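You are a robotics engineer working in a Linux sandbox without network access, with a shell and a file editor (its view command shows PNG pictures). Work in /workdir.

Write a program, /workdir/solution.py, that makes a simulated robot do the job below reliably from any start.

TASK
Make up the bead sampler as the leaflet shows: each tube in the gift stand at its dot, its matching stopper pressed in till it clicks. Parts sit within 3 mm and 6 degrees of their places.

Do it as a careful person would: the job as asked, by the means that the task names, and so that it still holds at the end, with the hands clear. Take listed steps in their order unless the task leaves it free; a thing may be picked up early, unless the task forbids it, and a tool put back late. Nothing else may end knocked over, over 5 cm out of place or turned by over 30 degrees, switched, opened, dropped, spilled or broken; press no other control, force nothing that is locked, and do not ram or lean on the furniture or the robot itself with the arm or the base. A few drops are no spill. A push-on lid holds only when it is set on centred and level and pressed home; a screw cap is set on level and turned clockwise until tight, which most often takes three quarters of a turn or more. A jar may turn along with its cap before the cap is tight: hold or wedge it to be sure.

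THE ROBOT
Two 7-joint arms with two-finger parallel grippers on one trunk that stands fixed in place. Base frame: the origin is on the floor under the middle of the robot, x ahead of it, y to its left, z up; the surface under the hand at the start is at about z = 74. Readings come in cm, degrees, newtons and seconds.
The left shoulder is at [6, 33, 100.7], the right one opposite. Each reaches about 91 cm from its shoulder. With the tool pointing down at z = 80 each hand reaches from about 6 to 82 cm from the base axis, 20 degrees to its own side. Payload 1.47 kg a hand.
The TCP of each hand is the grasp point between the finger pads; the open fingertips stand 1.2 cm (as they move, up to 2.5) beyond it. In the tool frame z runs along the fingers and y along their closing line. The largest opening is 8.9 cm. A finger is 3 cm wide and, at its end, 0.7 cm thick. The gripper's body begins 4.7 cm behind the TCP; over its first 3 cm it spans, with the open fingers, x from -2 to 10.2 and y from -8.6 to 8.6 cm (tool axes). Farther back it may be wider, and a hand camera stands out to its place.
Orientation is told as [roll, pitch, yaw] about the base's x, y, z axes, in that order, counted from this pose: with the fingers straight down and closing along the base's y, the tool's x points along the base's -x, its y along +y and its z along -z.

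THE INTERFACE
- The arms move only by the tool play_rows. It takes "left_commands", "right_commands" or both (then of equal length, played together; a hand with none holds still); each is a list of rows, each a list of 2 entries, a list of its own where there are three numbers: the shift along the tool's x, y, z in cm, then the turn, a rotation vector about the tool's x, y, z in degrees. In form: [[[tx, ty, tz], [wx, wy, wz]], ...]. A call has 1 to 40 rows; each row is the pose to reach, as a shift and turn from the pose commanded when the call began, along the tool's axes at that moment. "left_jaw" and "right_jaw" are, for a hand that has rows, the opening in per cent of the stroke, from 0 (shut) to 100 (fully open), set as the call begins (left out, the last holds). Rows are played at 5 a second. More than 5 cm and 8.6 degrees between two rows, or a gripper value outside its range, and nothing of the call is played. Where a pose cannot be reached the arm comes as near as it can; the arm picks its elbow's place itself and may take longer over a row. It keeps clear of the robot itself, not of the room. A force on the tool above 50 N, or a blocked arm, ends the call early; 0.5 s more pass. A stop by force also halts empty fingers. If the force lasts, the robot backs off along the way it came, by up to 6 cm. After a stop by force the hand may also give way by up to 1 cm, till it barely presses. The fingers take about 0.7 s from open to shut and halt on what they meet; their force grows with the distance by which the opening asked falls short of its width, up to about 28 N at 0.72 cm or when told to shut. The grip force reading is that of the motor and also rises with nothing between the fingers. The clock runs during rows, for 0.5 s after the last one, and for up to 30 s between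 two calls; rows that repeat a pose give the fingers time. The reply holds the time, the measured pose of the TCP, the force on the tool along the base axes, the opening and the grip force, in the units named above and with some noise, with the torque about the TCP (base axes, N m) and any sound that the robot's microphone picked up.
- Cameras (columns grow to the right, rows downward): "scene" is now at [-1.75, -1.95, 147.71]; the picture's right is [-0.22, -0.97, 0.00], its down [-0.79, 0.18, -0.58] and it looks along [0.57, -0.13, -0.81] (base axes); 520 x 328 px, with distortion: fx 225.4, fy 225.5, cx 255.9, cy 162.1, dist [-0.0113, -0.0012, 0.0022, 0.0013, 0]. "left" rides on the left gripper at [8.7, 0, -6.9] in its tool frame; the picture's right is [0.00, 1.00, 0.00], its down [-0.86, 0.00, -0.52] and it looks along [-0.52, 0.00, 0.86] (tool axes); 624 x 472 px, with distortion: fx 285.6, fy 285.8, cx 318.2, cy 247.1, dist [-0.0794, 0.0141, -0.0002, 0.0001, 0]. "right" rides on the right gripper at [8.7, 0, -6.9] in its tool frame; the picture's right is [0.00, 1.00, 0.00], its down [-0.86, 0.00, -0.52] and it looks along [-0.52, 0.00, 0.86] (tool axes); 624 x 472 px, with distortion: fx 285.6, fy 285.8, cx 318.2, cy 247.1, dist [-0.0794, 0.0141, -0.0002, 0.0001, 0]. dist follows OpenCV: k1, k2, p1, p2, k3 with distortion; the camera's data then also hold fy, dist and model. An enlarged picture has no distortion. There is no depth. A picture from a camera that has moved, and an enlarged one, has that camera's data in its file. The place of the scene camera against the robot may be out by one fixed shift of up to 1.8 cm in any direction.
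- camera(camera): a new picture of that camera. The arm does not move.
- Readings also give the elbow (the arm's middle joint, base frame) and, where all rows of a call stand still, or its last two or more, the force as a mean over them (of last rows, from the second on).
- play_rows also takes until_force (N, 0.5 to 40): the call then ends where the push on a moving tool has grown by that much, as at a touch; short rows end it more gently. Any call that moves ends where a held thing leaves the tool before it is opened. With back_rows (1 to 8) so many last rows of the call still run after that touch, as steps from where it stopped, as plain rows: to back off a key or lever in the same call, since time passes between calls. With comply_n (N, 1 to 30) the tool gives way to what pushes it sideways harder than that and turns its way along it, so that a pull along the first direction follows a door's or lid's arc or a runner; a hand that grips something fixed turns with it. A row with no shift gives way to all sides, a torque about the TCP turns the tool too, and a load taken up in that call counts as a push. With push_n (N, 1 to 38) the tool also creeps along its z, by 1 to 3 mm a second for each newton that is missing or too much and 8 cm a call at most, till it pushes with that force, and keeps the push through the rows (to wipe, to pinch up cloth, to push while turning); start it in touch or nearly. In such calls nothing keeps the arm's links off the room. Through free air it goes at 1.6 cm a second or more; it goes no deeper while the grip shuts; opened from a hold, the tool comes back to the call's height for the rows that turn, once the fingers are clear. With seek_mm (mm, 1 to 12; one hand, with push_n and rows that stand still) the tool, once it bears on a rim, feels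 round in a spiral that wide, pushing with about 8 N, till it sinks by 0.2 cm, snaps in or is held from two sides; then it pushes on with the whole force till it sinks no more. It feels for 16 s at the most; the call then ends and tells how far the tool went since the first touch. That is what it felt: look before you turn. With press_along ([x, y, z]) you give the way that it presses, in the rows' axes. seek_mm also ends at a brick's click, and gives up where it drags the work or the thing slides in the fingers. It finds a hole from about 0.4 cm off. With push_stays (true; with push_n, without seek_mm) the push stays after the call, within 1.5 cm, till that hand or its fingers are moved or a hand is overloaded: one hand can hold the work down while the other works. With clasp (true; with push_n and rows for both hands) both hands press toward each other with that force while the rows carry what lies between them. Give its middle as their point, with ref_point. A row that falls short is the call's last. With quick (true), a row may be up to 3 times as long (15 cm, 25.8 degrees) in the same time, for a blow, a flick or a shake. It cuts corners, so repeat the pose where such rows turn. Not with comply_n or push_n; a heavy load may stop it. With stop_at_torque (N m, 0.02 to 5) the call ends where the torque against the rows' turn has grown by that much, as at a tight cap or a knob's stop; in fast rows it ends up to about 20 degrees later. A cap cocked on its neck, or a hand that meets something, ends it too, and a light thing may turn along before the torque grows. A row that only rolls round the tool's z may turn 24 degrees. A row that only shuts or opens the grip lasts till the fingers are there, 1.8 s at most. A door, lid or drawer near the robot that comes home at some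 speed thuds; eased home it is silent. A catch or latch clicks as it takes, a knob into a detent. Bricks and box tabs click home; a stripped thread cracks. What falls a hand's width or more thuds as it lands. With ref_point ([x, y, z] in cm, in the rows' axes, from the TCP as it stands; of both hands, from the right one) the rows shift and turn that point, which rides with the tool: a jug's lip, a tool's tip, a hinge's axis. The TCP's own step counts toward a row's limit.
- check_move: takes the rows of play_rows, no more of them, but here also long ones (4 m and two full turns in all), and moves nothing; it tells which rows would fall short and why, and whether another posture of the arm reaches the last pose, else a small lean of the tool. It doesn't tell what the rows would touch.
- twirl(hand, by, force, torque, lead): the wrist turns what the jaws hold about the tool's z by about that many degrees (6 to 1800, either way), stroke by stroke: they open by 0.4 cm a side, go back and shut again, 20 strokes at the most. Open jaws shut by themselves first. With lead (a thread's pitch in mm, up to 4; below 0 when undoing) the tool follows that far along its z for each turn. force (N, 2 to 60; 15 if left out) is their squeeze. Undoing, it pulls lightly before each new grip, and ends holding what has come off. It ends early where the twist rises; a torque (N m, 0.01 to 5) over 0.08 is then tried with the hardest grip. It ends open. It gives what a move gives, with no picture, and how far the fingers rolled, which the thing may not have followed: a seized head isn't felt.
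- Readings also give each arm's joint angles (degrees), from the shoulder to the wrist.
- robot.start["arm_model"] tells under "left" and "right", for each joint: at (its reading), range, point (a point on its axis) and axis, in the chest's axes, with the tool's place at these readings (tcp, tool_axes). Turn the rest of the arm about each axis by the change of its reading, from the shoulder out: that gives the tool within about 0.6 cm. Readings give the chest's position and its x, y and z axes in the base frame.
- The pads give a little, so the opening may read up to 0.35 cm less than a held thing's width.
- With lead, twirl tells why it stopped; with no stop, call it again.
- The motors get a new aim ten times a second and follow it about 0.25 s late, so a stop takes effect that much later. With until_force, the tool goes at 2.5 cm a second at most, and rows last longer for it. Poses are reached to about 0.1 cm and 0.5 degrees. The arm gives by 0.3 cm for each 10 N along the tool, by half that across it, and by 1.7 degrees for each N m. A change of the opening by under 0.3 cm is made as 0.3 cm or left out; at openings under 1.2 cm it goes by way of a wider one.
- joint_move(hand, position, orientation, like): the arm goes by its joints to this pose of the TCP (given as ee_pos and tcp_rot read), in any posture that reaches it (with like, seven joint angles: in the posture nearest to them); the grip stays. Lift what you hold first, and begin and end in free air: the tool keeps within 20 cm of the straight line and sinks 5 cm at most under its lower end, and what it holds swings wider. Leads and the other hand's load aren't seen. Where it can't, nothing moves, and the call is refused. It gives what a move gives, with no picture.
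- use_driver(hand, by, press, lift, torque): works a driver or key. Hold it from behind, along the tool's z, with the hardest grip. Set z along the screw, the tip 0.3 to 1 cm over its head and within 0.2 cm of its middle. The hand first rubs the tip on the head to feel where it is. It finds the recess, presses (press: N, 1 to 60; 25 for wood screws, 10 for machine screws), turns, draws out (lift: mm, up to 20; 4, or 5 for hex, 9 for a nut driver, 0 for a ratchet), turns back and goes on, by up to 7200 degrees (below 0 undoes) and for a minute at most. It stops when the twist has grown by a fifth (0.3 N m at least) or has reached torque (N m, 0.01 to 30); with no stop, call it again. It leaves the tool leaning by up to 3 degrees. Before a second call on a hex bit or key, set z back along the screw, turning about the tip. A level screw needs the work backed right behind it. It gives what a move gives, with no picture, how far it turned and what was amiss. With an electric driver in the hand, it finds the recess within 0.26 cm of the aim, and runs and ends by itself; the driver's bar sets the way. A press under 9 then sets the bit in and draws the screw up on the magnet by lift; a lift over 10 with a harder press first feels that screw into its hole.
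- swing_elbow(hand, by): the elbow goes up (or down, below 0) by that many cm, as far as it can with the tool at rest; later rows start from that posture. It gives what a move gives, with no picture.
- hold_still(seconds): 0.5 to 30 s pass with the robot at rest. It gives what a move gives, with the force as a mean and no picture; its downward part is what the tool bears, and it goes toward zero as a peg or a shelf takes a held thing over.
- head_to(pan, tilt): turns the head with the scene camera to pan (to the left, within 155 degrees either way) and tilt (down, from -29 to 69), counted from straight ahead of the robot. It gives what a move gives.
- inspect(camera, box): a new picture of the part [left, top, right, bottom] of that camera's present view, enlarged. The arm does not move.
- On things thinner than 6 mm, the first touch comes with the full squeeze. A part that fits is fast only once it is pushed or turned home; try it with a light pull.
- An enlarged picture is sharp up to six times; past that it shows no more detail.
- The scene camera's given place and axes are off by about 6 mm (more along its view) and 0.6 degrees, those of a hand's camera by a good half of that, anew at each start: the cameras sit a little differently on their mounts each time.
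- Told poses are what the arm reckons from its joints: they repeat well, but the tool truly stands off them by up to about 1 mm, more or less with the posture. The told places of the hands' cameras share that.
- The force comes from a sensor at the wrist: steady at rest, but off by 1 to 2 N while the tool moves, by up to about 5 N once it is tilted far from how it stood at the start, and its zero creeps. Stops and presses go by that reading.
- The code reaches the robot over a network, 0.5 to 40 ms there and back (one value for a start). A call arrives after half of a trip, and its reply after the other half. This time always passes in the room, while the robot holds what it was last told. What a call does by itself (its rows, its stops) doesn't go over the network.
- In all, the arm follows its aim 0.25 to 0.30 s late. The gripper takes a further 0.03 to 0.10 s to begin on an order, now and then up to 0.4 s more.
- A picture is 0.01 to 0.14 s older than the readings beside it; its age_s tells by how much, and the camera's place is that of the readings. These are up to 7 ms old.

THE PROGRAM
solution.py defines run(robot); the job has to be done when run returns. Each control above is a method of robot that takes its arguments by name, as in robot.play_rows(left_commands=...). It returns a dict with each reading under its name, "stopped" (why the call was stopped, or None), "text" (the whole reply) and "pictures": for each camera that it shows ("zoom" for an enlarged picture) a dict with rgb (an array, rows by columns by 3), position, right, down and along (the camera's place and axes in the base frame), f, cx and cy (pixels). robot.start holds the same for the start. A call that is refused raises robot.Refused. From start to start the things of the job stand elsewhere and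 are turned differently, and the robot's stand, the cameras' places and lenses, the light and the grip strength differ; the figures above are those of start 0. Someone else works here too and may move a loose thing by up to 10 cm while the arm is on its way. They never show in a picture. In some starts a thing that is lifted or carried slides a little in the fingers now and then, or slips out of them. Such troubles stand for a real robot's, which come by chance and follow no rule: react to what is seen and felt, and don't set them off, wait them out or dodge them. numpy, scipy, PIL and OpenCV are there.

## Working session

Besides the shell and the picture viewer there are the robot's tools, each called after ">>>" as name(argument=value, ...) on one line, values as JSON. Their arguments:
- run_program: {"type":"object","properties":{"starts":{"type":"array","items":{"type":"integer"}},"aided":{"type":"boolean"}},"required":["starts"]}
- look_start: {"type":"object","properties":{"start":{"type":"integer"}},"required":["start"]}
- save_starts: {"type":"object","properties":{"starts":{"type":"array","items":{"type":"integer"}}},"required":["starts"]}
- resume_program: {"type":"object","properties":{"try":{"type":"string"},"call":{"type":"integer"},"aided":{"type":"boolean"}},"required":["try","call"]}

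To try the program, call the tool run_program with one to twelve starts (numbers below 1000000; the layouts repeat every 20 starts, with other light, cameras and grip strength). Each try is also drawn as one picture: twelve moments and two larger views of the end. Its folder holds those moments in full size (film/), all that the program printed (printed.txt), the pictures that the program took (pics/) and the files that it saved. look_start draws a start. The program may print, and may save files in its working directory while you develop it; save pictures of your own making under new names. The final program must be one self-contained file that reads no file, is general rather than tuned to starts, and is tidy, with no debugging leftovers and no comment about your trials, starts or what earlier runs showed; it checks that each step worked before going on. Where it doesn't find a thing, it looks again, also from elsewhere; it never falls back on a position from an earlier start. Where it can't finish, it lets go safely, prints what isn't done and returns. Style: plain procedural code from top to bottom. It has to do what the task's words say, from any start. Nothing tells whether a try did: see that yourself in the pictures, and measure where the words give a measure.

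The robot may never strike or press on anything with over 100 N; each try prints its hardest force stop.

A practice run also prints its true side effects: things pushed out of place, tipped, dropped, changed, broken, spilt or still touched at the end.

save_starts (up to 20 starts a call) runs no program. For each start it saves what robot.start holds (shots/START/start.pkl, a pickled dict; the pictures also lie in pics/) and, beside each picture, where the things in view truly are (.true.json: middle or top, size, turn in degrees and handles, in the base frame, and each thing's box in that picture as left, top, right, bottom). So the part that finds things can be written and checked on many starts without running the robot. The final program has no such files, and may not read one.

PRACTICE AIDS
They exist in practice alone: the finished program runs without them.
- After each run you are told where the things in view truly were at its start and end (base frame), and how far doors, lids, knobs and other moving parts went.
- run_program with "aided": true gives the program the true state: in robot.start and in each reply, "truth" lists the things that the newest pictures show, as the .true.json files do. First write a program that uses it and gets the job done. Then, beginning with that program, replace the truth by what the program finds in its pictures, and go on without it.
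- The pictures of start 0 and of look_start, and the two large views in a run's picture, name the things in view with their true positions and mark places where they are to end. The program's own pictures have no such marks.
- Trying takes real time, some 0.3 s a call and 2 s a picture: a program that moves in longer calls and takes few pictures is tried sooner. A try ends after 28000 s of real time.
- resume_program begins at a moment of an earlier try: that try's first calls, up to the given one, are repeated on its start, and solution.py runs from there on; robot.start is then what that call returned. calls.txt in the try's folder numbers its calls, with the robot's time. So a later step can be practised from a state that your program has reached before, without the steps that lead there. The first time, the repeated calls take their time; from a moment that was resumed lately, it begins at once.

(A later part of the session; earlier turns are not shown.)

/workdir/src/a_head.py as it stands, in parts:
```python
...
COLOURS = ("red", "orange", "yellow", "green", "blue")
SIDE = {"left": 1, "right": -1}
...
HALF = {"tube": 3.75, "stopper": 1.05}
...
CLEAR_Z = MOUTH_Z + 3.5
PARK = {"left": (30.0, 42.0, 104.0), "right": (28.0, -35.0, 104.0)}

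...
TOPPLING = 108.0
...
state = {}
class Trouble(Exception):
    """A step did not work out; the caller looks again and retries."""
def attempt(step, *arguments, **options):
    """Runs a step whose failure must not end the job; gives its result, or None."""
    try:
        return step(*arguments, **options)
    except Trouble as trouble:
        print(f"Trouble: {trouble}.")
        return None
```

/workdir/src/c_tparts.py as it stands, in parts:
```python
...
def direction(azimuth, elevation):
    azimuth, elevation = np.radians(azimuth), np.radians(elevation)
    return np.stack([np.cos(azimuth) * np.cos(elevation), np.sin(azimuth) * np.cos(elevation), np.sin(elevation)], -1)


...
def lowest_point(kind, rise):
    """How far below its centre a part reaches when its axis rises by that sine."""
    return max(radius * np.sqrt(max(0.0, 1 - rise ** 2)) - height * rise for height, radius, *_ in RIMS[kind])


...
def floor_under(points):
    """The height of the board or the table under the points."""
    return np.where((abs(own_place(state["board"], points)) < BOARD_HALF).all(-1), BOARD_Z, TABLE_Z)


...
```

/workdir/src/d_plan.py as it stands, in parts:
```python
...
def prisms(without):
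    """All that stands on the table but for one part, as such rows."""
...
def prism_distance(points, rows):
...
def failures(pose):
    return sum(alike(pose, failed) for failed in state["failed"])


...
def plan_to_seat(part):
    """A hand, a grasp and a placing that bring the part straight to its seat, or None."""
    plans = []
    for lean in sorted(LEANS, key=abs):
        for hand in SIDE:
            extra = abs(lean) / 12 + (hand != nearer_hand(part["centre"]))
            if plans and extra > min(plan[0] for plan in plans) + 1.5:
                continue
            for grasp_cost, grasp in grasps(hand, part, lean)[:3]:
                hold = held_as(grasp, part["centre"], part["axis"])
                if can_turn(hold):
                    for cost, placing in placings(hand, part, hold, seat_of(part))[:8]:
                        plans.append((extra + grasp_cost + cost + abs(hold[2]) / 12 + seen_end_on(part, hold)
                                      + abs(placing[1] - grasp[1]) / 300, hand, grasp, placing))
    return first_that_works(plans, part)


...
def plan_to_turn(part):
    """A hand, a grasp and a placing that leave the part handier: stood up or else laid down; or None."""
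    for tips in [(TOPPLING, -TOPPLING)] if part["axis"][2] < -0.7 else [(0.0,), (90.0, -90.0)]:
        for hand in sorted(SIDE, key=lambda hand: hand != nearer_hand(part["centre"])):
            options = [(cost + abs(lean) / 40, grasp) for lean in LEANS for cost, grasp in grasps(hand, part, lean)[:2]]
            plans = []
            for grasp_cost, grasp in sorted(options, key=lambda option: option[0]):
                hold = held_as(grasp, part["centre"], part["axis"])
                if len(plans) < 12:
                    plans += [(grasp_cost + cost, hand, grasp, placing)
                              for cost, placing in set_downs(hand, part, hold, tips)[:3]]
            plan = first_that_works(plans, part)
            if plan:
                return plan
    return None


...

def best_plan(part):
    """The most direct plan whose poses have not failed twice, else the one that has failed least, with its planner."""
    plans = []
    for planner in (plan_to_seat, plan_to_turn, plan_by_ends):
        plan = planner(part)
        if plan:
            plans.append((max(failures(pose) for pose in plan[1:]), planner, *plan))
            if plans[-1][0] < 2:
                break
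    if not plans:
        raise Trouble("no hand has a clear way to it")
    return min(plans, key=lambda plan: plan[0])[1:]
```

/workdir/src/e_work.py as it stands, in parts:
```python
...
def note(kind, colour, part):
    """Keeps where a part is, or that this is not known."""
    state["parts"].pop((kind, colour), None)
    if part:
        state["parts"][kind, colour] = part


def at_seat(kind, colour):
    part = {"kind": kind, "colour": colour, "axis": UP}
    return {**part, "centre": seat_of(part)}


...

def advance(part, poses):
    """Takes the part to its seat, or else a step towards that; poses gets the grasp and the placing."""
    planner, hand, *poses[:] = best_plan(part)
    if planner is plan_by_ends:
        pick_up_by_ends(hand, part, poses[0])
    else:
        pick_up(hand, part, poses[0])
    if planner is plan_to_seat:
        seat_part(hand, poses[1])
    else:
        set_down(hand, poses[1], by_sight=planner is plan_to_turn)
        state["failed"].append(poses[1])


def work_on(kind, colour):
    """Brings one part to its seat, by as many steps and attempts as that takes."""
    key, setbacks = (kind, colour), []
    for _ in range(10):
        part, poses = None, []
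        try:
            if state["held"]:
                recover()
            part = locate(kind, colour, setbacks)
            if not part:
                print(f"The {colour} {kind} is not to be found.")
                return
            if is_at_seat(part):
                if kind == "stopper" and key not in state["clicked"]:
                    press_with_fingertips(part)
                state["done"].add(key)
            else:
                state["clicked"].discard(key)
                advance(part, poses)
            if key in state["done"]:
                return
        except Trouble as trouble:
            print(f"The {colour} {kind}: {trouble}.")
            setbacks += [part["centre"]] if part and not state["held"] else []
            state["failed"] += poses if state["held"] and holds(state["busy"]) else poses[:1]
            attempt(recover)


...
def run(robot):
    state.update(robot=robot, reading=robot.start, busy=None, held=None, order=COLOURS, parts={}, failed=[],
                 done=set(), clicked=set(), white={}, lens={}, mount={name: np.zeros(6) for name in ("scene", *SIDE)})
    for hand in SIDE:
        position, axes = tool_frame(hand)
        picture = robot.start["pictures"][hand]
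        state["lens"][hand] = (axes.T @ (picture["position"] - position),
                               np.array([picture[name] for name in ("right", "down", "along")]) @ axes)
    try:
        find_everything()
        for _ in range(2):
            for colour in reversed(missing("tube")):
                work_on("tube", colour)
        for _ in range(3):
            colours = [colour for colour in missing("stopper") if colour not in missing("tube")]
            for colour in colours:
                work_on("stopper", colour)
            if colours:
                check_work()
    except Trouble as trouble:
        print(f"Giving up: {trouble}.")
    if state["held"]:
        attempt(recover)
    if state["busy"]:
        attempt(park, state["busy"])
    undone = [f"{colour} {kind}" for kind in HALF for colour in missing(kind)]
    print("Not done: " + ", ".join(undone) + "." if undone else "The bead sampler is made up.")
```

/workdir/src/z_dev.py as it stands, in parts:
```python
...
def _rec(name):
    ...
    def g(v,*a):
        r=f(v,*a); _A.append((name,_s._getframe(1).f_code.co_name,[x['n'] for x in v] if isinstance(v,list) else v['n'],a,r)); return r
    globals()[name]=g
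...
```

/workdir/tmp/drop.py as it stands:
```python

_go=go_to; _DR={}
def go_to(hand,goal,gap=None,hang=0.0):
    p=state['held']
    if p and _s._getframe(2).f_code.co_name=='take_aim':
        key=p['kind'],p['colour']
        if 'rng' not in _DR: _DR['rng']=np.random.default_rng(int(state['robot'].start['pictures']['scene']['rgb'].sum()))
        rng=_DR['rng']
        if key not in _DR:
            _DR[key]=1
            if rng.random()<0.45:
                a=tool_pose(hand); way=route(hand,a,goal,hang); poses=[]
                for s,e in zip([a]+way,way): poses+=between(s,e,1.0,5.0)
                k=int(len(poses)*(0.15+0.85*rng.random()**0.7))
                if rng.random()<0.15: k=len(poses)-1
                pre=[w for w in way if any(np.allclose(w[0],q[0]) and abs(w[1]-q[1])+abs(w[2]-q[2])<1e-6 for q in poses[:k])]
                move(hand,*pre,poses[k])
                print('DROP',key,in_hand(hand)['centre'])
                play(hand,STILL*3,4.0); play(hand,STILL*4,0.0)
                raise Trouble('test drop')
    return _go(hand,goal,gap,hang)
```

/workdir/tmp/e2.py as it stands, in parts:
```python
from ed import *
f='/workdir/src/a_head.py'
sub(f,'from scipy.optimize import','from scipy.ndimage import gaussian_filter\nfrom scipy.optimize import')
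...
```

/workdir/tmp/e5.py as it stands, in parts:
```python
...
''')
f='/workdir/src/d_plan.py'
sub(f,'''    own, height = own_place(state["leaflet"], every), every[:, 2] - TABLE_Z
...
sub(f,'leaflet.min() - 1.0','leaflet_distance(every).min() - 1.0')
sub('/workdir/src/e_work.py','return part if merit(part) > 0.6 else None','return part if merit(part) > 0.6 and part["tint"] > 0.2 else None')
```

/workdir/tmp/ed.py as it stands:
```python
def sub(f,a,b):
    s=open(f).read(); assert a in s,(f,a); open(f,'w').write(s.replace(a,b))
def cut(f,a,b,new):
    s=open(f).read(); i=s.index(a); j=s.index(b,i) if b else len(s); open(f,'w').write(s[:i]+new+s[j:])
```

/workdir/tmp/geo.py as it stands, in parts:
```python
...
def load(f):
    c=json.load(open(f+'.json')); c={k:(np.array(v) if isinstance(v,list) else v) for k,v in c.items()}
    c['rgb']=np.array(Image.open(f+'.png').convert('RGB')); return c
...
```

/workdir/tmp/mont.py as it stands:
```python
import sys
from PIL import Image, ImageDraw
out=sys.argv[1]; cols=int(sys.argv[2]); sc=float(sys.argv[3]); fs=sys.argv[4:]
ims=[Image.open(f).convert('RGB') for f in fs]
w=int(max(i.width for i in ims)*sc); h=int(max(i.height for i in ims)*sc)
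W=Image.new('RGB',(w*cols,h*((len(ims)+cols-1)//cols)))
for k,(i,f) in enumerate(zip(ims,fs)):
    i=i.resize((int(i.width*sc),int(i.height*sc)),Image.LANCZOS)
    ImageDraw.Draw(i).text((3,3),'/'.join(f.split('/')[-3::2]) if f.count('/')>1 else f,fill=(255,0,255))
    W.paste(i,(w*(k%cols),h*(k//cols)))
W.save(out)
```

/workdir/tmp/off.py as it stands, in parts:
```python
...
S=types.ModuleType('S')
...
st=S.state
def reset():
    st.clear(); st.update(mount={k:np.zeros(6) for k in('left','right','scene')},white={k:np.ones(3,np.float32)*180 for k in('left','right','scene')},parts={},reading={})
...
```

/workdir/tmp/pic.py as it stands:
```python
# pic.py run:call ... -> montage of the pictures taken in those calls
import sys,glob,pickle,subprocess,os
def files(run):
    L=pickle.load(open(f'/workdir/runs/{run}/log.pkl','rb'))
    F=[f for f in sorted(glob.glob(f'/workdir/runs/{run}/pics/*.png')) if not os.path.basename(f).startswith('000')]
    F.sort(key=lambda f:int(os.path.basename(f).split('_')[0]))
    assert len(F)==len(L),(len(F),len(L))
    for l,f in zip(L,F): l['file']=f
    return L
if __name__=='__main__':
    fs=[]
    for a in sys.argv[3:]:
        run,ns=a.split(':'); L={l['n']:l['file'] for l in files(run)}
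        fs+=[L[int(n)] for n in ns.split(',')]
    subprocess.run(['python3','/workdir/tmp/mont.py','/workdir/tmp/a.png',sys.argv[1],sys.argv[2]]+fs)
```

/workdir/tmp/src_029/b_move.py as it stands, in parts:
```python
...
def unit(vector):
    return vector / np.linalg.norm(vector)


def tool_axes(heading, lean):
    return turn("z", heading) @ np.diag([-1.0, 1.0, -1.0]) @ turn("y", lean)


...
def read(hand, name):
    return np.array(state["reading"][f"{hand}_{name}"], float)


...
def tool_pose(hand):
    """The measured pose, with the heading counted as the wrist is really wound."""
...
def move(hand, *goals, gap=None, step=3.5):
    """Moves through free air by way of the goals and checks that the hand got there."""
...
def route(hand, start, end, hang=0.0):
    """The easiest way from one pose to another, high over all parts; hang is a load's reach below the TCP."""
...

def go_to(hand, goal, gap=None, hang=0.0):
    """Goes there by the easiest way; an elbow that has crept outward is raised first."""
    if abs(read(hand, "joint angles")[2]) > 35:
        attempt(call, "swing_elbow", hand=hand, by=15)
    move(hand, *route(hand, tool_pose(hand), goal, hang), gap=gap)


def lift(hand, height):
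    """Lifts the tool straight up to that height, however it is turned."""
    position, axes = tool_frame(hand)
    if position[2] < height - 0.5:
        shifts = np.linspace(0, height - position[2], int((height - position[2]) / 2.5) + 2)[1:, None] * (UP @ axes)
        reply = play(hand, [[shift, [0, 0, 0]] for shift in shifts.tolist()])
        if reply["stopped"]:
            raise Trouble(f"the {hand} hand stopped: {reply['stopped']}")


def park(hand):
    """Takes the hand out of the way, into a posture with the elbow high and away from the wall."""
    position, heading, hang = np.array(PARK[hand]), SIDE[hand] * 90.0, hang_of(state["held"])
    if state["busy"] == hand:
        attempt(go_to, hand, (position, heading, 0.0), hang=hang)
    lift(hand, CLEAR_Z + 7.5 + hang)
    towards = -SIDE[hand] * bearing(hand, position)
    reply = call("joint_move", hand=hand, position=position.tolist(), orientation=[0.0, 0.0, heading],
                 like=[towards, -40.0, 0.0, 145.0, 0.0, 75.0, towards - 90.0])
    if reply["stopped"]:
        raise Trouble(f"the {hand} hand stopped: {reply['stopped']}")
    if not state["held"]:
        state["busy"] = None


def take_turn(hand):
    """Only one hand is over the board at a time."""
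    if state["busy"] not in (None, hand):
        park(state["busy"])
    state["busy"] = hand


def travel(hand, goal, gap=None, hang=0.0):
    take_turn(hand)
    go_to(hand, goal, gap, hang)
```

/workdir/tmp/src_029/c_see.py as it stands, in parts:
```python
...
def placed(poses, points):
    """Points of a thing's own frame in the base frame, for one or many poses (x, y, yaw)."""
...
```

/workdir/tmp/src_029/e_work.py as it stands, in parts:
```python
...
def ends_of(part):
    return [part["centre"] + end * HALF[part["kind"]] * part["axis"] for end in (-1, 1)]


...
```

```bash
cd /workdir/tmp; grep '^#4[012][0-9]' ../runs/032_start145/joints.txt | sed -n '5,26p' | cut -c1-170; python3 pic.py 3 0.75 032_start145:405,411,417,423,426,431
```

```text
#406 play_ right n4 ([ 43.49 -25.32  78.35], -332.04, -10.30) j[-41.   2.  52. 156.   4.  13. 158.] e[ 12. -33. 130.] F[-0.3 -0.2 -0.1] g2.46
#407 swing right n0 ([ 43.49 -25.32  78.35], -332.04, -10.40) j[-41.   2.  52. 156.   4.  13. 158.] e[ 12. -33. 130.] F[-0.4 -0.1  0. ] g2.46
#408 play_ right n23 ([ 46.15 -23.12  90.97], -199.90, -5.00) j[-24.  -4.  36. 130.   6.  58.  28.] e[  9. -31. 130.] F[-0.6 -0.1 -0.1] g2.46
#409 play_ right n23 ([ 48.21 -21.4   90.97], -90.20, 49.70) j[ -23.    4.   17.  132.   55.   65. -130.] e[ 13. -34. 130.] F[-0.1 -0.3  0.3] g2.46
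#410 play_ right n3 ([ 48.09 -21.22  89.16], -90.08, 56.40) j[ -29.    9.   21.  132.   59.   67. -136.] e[ 15. -36. 129.] F[-0.1 -0.3  0.5] g2.46
#412 play_ right n4 ([ 48.26 -16.74  86.59], -89.92, 56.10) j[ -25.   12.   24.  133.   64.   60. -138.] e[ 17. -36. 128.] F[ 0.  -0.1  0.5] g2.46
#413 play_ right n2 ([ 48.33 -16.69  86.15], -89.97, 56.30) j[ -25.   13.   24.  133.   64.   60. -138.] e[ 17. -36. 128.] F[-0.9 -0.5  3.2] g2.46
#414 play_ right n9 ([ 48.33 -16.68  86.16], -89.82, 56.40) j[ -25.   14.   24.  133.   64.   60. -138.] e[ 17. -36. 128.] F[-0.5 -0.7  1.8] g2.46
#415 play_ right n2 ([ 48.32 -16.72  88.51], -89.95, 56.30) j[ -25.   10.   24.  133.   64.   62. -136.] e[ 16. -35. 129.] F[-0.1 -0.5  0.2] g2.46
#416 play_ right n5 ([ 48.16 -21.52  88.7 ], -89.90, 56.00) j[ -28.   10.   20.  132.   59.   67. -137.] e[ 15. -36. 129.] F[ 0.  -0.2  0.6] g2.46
#418 play_ right n4 ([ 48.24 -16.63  86.71], -90.12, 55.50) j[ -24.   12.   24.  133.   64.   60. -137.] e[ 17. -35. 128.] F[-0.4 -0.4  0.5] g2.46
#419 play_ right n2 ([ 48.1  -16.75  85.99], -90.12, 55.50) j[ -24.   13.   24.  134.   64.   59. -138.] e[ 17. -36. 128.] F[-0.1 -0.4  0.4] g2.46
#420 play_ right n8 ([ 48.19 -16.8   85.66], -89.98, 55.40) j[ -24.   13.   24.  133.   64.   58. -138.] e[ 17. -36. 128.] F[ 0.  -0.3 -0.3] g2.42
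#421 play_ right n2 ([ 48.1  -16.76  88.12], -89.96, 55.30) j[ -24.    9.   24.  133.   63.   61. -136.] e[ 16. -35. 129.] F[-0.1 -0.3  0.6] g2.42
#422 play_ right n5 ([ 48.11 -21.5   88.68], -89.98, 55.20) j[ -28.    9.   20.  132.   58.   66. -136.] e[ 15. -36. 129.] F[-0.1 -0.3  0.1] g2.42
#424 play_ right n16 ([41.91 -6.32 99.06], -14.90, 0.00) j[  -3.   -6.   38.  119.    4.   66. -132.] e[  7. -30. 130.] F[-0.3 -0.1  0. ] g2.42
#426 swing right n0 ([41.91 -6.33 99.04], -14.90, 0.00) j[  -3.   -6.   38.  119.    4.   67. -132.] e[  7. -30. 130.] F[-0.3 -0.2  0. ] g2.42
#427 play_ right n8 ([ 42.38 -12.55  99.03], -45.00, -0.10) j[  -8.  -13.   34.  124.    8.   67. -112.] e[  4. -30. 130.] F[ 0.   0.3 -0.1] g2.42
#429 check every row is in reachTraceback (most recent call last):
  File "/workdir/tmp/pic.py", line 14, in <module>
    fs+=[L[int(n)] for n in ns.split(',')]
         ~^^^^^^^^
KeyError: 426
```

View /workdir/tmp/a.png

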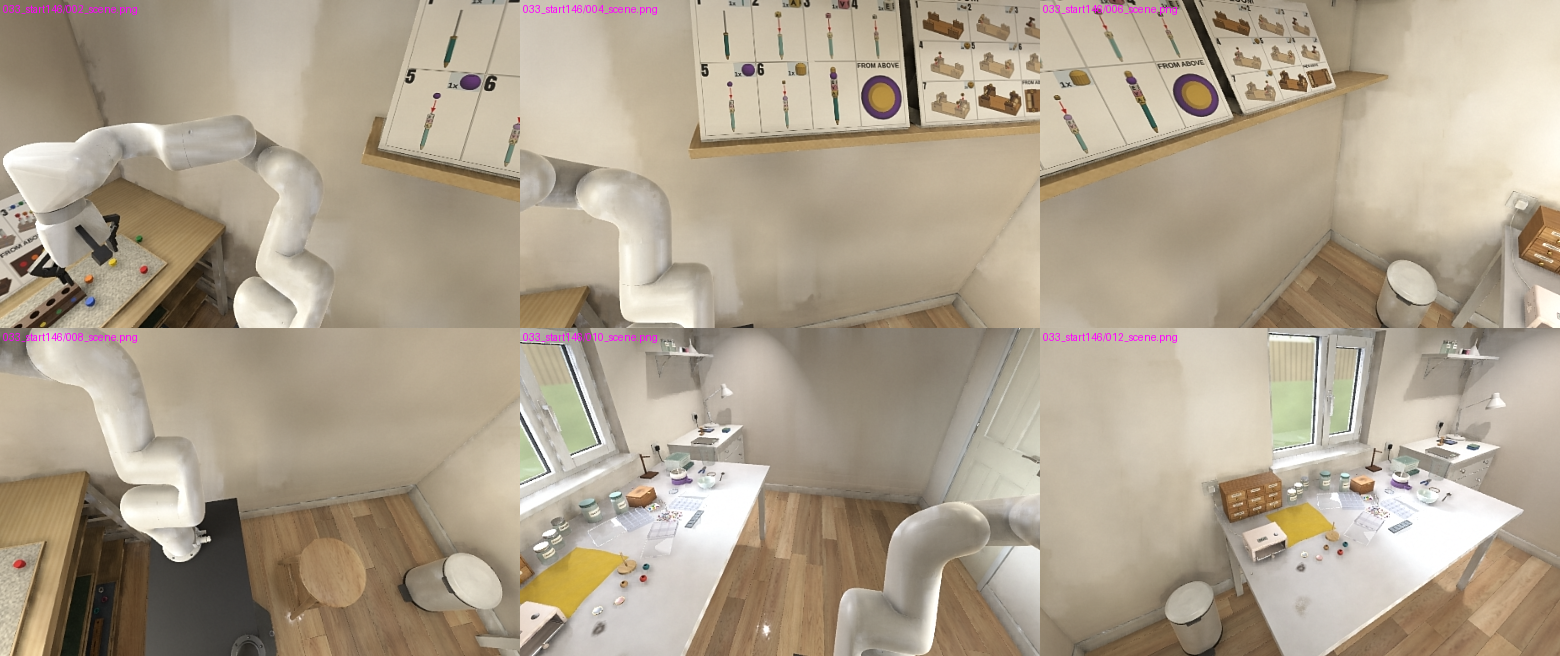

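```bash
cd /workdir/tmp; python3 pic.py 3 0.75 032_start145:405,411,417,423,425,431
```

```text
(no output)
```

View /workdir/tmp/a.png

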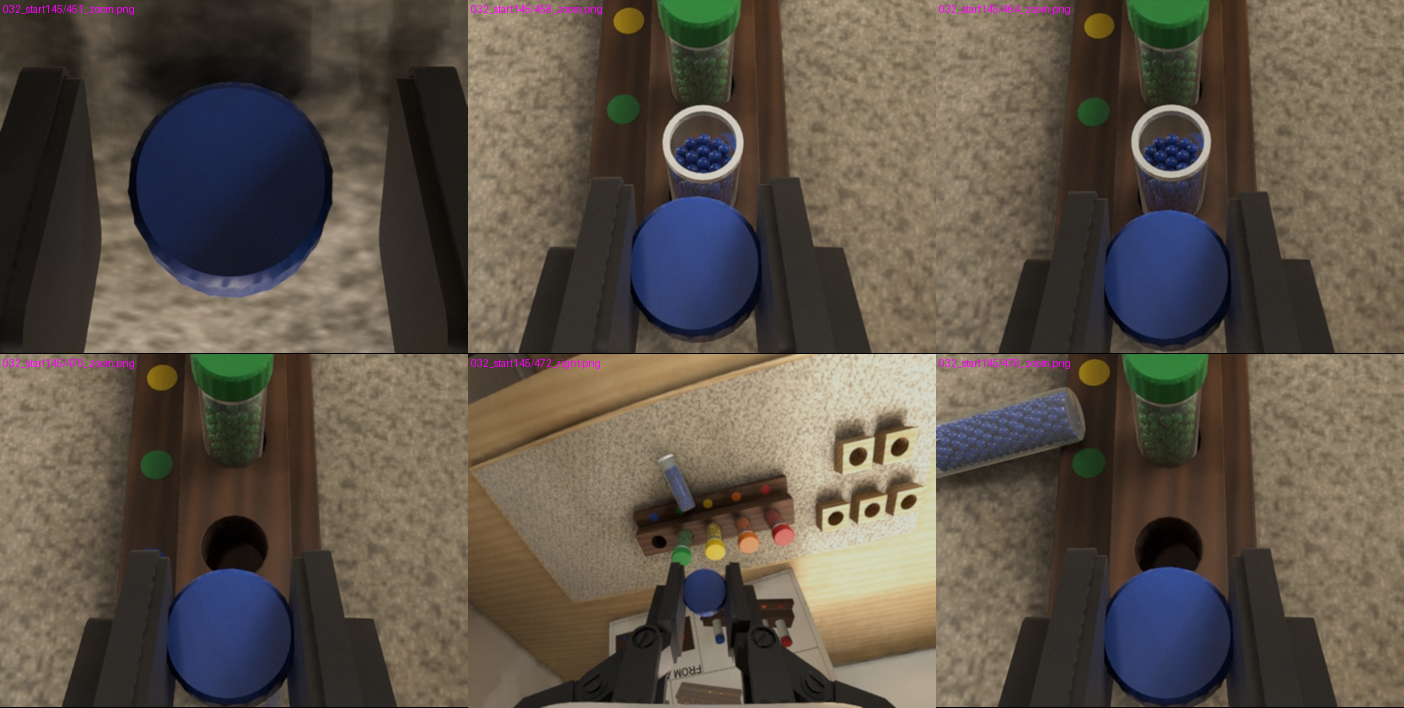

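```bash
cd /workdir; grep -v '^ *$' runs/032_start145/printed.txt | awk "/#494 MOVE/{p=1} p" | grep  'look_into\|plan_' | grep -v None | cut -c1-190 | awk '!s[substr($0,index($0,$3),45)]++' | head -20;  grep -v '^ *$' runs/032_start145/printed.txt | grep -A0 '#288 MOVE' | cut -c150-700; grep '^#28[6-8]\|^#27[6-9]\|^#280' runs/032_start145/joints.txt | cut -c1-220
```

```text
  #520 864s look_into blue stopper [ 41.3  -22.67  76.33] ax[-0. -0. -1.] o0.80 t0.98 m1.03 TRUE ([41.1, -22.8, 76.2], 180) [0.5]
  #526 891s look_into blue stopper [ 41.3  -22.71  76.27] ax[-0. -0. -1.] o0.81 t0.98 m1.03 TRUE ([41.1, -22.8, 76.2], 180) [0.5]
  #532 916s look_into blue stopper [ 41.29 -22.69  76.28] ax[-0. -0. -1.] o0.81 t0.98 m1.04 TRUE ([41.1, -22.8, 76.2], 180) [0.5]
  #606 1127s look_into blue stopper [ 41.28 -22.7   76.35] ax[-0. -0. -1.] o0.81 t0.98 m1.04 TRUE ([41.1, -22.8, 76.2], 180) [0.6]
  #681 1356s look_into blue stopper [ 41.28 -22.69  76.34] ax[-0. -0. -1.] o0.80 t0.98 m1.03 TRUE ([41.1, -22.8, 76.2], 180) [0.6]
  #691 1390s look_into blue stopper [ 41.29 -22.71  76.28] ax[-0. -0. -1.] o0.81 t0.98 m1.04 TRUE ([41.1, -22.8, 76.2], 180) [0.6]
  #697 1417s look_into blue stopper [ 41.3  -22.7   76.31] ax[-0. -0. -1.] o0.80 t0.98 m1.02 TRUE ([41.1, -22.8, 76.2], 180) [0.6]
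  #703 1446s look_into blue stopper [ 41.31 -22.71  76.26] ax[-0. -0. -1.] o0.80 t0.98 m1.02 TRUE ([41.1, -22.8, 76.2], 180) [0.6]
  #781 1670s look_into blue stopper [ 41.31 -22.71  76.28] ax[-0. -0. -1.] o0.82 t0.98 m1.05 TRUE ([41.1, -22.8, 76.2], 180) [0.6]
  #858 1893s look_into blue stopper [ 41.31 -22.71  76.29] ax[-0. -0. -1.] o0.81 t0.98 m1.05 TRUE ([41.1, -22.8, 76.2], 180) [0.6]
  #930 2100s look_into blue stopper [ 41.3  -22.71  76.29] ax[-0. -0. -1.] o0.81 t0.98 m1.04 TRUE ([41.1, -22.8, 76.2], 180) [0.6]
  #1002 2311s look_into blue stopper [ 41.29 -22.7   76.32] ax[-0. -0. -1.] o0.81 t0.98 m1.04 TRUE ([41.1, -22.8, 76.2], 180) [0.7]
  #1078 2529s look_into blue stopper [ 41.29 -22.68  76.33] ax[-0. -0. -1.] o0.82 t0.98 m1.05 TRUE ([41.1, -22.8, 76.2], 180) [0.6]
  #1148 2725s look_into blue stopper [ 41.28 -22.7   76.32] ax[-0. -0. -1.] o0.81 t0.98 m1.04 TRUE ([41.1, -22.8, 76.2], 180) [0.5]
  #1218 2915s look_into blue stopper [ 41.3  -22.7   76.28] ax[-0. -0. -1.] o0.79 t0.98 m1.00 TRUE ([41.1, -22.8, 76.2], 180) [0.6]
  #1228 2946s look_into blue stopper [ 41.27 -22.69  76.29] ax[-0. -0. -1.] o0.80 t0.98 m1.02 TRUE ([41.1, -22.8, 76.2], 180) [0.5]
  #1234 2972s look_into blue stopper [ 41.29 -22.71  76.3 ] ax[-0. -0. -1.] o0.80 t0.98 m1.03 TRUE ([41.1, -22.8, 76.2], 180) [0.6]
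  #1325 3254s look_into blue stopper [ 41.27 -22.65  76.37] ax[-0. -0. -1.] o0.80 t0.98 m1.03 TRUE ([41.1, -22.8, 76.2], 180) [0.6]
  #1326 3254s plan_to_turn (right, ([ 41.14 -22.17  78.18], -75.00, -30.00), ([ 37.36 -17.26  78.14], -90.00, 42.00)) [9.9]
  #1343 3296s look_into blue stopper [ 37.44 -16.75  76.44] ax[-0.01  0.91  0.4 ] o0.83 t0.98 m1.08 TRUE ([37.2, -16.9, 76.4], 66) [3.9]
8.18 -0.49 91.  ], 90.00, 55.93)', '([48.18 -0.49 89.41], 90.00, 55.93)'] got ([ 36.34 -17.73  90.95], 13.85, -28.30) [  0.1 -28.3  13.8] [ 50.4  25.3  21.5  98.4 -43.   62.3 -74.3] [ 15.31  18.71 125.09] 
#276 play_ right n9 ([ 27.95 -34.94 103.99], -89.90, -0.10) j[  9. -54.  -9. 146.  -7.  88. -86.] e[-14. -37. 122.] F[-0.1  0.   0.3] g8.89
#277 joint right n0 ([ 27.95 -35.05 104.01], -89.90, -0.10) j[ -3. -53.  -1. 146.  -1.  87. -94.] e[-14. -32. 123.] F[ 0.2  0.1 -0.1] g8.89
#278 check left hand would fall short: row 5, 6, 7, 8, 9, 10 (row 5: the arm would meet the other arm; short by 10.8 cm and 0.0 degrees; another posture of the arm reaches the last pose)
#279 check left hand would fall short: row 5, 6 (row 5: the arm would meet the other arm; short by 10.8 cm and 0.0 degrees; another posture of the arm reaches the last pose)
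#280 check every row is in reach
#286 play_ left n4 ([ 35.39 -19.01  78.39], 8.06, -34.70) j[ 32.  49.  49. 100. -80.  70. -54.] e[ 24.  17. 118.] F[1.3 0.5 0.2] g2.38
#287 swing left n0 ([ 35.4  -19.03  78.39], 8.00, -34.70) j[ 57.  38.  16. 102. -60.  52. -60.] e[ 17.  14. 121.] F[1.5 1.2 3.1] g2.38
#288 play_ left n23 ([ 36.34 -17.73  90.95], 13.85, -28.30) j[ 50.  25.  22.  98. -43.  62. -74.] e[ 15.  19. 125.] F[1.  0.6 0.1] g2.38
```

```bash
cd /workdir; cat > tmp/e7.py <<'EOF'
from ed import *
f='/workdir/src/a_head.py'
sub(f,'PARK = {"left": (30.0, 42.0, 104.0), "right": (28.0, -35.0, 104.0)}','PARK = {"left": (30.0, 42.0, 104.0), "right": (40.0, -42.0, 110.0)}')
f='/workdir/src/b_move.py'
cut(f,'def go_to(','def lift(','''def raise_elbow(hand):
    """Raises an elbow that has crept outward, if the hand is clear of the parts."""
    if abs(read(hand, "joint angles")[2]) > 35 and read(hand, "ee_pos")[2] > CLEAR_Z:
        attempt(call, "swing_elbow", hand=hand, by=15)


def go_to(hand, goal, gap=None, hang=0.0):
    raise_elbow(hand)
    move(hand, *route(hand, tool_pose(hand), goal, hang), gap=gap)


''')
sub(f,'''    lift(hand, CLEAR_Z + 7.5 + hang)
''','''    lift(hand, CLEAR_Z + 7.5 + hang)
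    raise_elbow(hand)
''')
sub(f,'"""Takes the hand out of the way, into a posture with the elbow high and away from the wall."""','"""Takes the hand out of the way, into a posture with the elbow high and away from the wall and its shelf."""')
sub(f,'''        park(state["busy"])
    state["busy"] = hand
''','''        attempt(park, state["busy"])
    state["busy"] = hand
    raise_elbow(hand)
''')
sub(f,'''def go_to(hand, goal, gap=None, hang=0.0):
    raise_elbow(hand)
    move(hand, *route(hand, tool_pose(hand), goal, hang), gap=gap)


''','')
sub(f,'attempt(go_to, hand, (position, heading, 0.0), hang=hang)','attempt(travel, hand, (position, heading, 0.0), hang=hang)')
sub(f,'''    go_to(hand, goal, gap, hang)''','''    move(hand, *route(hand, tool_pose(hand), goal, hang), gap=gap)''')
f='/workdir/src/d_plan.py'
sub(f,'''    for tips in [(TOPPLING, -TOPPLING)] if part["axis"][2] < -0.7 else [(0.0,), (90.0, -90.0)]:''',
'''    for tips in [(TOPPLING, -TOPPLING), (180.0,)] if part["axis"][2] < -0.7 else [(0.0,), (90.0, -90.0)]:''')
cut(f,'def best_plan(',None,'''def best_plan(part, patient):
    """The most direct plan whose poses have not failed twice, else the one that has failed least, with its planner.

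    With patience, a stopper is not seated by a leaning hand, whose fingers could catch the tube."""
    plans = []
    for planner in (plan_to_seat, plan_to_turn, plan_by_ends):
        plan = planner(part)
        if plan:
            _, grasp, placing = plan
            leaning = planner is plan_to_seat and part["kind"] == "stopper" and abs(placing[2]) > 17
            plans.append((max(failures(grasp), failures(placing), 2 * (leaning and patient)), planner, *plan))
            if plans[-1][0] < 2:
                break
    if not plans:
        raise Trouble("no hand has a clear way to it")
    return min(plans, key=lambda plan: plan[0])[1:]
''')
f='/workdir/src/e_work.py'
sub(f,'def advance(part, poses):','def advance(part, poses, patient):')
sub(f,'best_plan(part)','best_plan(part, patient)')
sub(f,'advance(part, poses)\n','advance(part, poses, step < 6)\n')
sub(f,'''    for _ in range(10):
        part, poses''','''    for step in range(10):
        part, poses''')
sub(f,'''            for hand in SIDE:
                park(hand)
''','''            for hand in SIDE:
                attempt(park, hand)
''')
sub('/workdir/tmp/drop.py','_go=go_to;','_go=travel;')
sub('/workdir/tmp/drop.py','def go_to(','def travel(')
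sub('/workdir/tmp/drop.py','_getframe(2)','_getframe(1)')
EOF
cd tmp; python3 e7.py; cat > t25.py <<'EOF'
from rep import *
from multiprocessing import Pool
import types,collections
s0=pickle.load(open('/workdir/shots/5/start.pkl','rb'))
base=[l for l in files('032_start145') if l['n']>=520][0]['state']
S.first_that_works=lambda plans,part:min(plans,key=lambda p:p[0])[1:] if plans else None
def setup(board):
    reset(); st.update(pickle.loads(pickle.dumps(base))); st.update(robot=types.SimpleNamespace(start=s0),reading=s0,failed=[],parts={})
    st['board']=np.r_[board,0.]; st['stand']=st['board']+(2.5,0,0); st['leaflet']=st['board']+(20,-5,0)
def job(seed):
    r=np.random.default_rng(seed); board=[(45,-2),(45,-7),(50,-12),(55,-2),(55,3),(55,-12),(60,-7),(65,-7)][seed%8]; setup(board)
    kind='stopper' if seed%16<8 else 'tube'; k=r.integers(5); sg=-1 if kind=='stopper' else 1
    for i,c in enumerate(S.COLOURS):
        for kd,s in(('tube',1),('stopper',-1)):
            if (kd,i)==(kind,k): continue
            if kd=='tube' and (kind=='stopper' or i>k) or kd=='stopper' and kind=='stopper' and i<k: S.note(kd,c,S.at_seat(kd,c))
            else:
                while True:
                    p=S.placed(st['board'],(r.uniform(-11,10),s*r.uniform(14,32),S.BOARD_Z+S.HALF[kd]))
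                    if S.prism_distance(p[None]*(1,1,0),S.prisms(None))>3.5: break
                S.note(kd,c,dict(kind=kd,colour=c,centre=p,axis=S.UP))
    while True:
        az=r.uniform(0,360); u=r.random()
        ax=S.direction(az,0.) if kind=='tube' or u<0.4 else S.direction(az,24.) if u<0.7 else -S.UP if u<0.9 else S.UP
        p=S.placed(st['board'],(r.normal(0,7),sg*r.normal(10,10),0)); p[2]=S.floor_under(p)+S.lowest_point(kind,ax[2])
        part=dict(kind=kind,colour=S.COLOURS[k],centre=p,axis=ax); e=S.ends_of(part)
        line=np.linspace(*e,7) if kind=='tube' else p[None]
        if S.prism_distance(line*(1,1,0),S.prisms(None))>1.2 and len(set(S.floor_under(line+(1.2,0,0)))|set(S.floor_under(line-(1.2,0,0))))==1 and abs(p[0]-board[0])<18: break
    first=dict(part); steps=[]; t=time.process_time()
    for step in range(8):
        S.note(kind,part['colour'],part)
        try: pl,hand,g,q=S.best_plan(part,step<6)
        except S.Trouble: steps.append('NONE'); break
        steps.append(pl.__name__[8:12]+'%d'%q[2])
        if pl is S.plan_to_seat: break
        st['failed'].append(q); R=S.tool_axes(*q[1:])@S.tool_axes(*g[1:]).T
        c=q[0]+R@(part['centre']-g[0]); ax=R@part['axis']
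        if -0.7<ax[2]<-0.1: ax=S.unit(ax*(1,1,0))
        if abs(ax[2])>0.99: ax=S.UP*np.sign(ax[2])
        c[2]=S.BOARD_Z+S.lowest_point(kind,ax[2]); part={**part,'centre':c,'axis':ax}
    return seed,board,kind,first['centre']-(*board,0),first['axis'],steps,time.process_time()-t
if __name__=='__main__':
    R=Pool().map(job,eval(sys.argv[1]),1)
    for x in R:
        if not x[5][-1].startswith('seat') or len(x[5])>3: print(*x[:-1],'%.0fs'%x[-1])
    print(collections.Counter((x[2],len(x[5]),x[5][-1][:4]) for x in R),np.mean([x[-1] for x in R]))
EOF
OMP_NUM_THREADS=1 OPENBLAS_NUM_THREADS=1 timeout 570 python3 t25.py 'range(160)'
```

```text
(no output)
```

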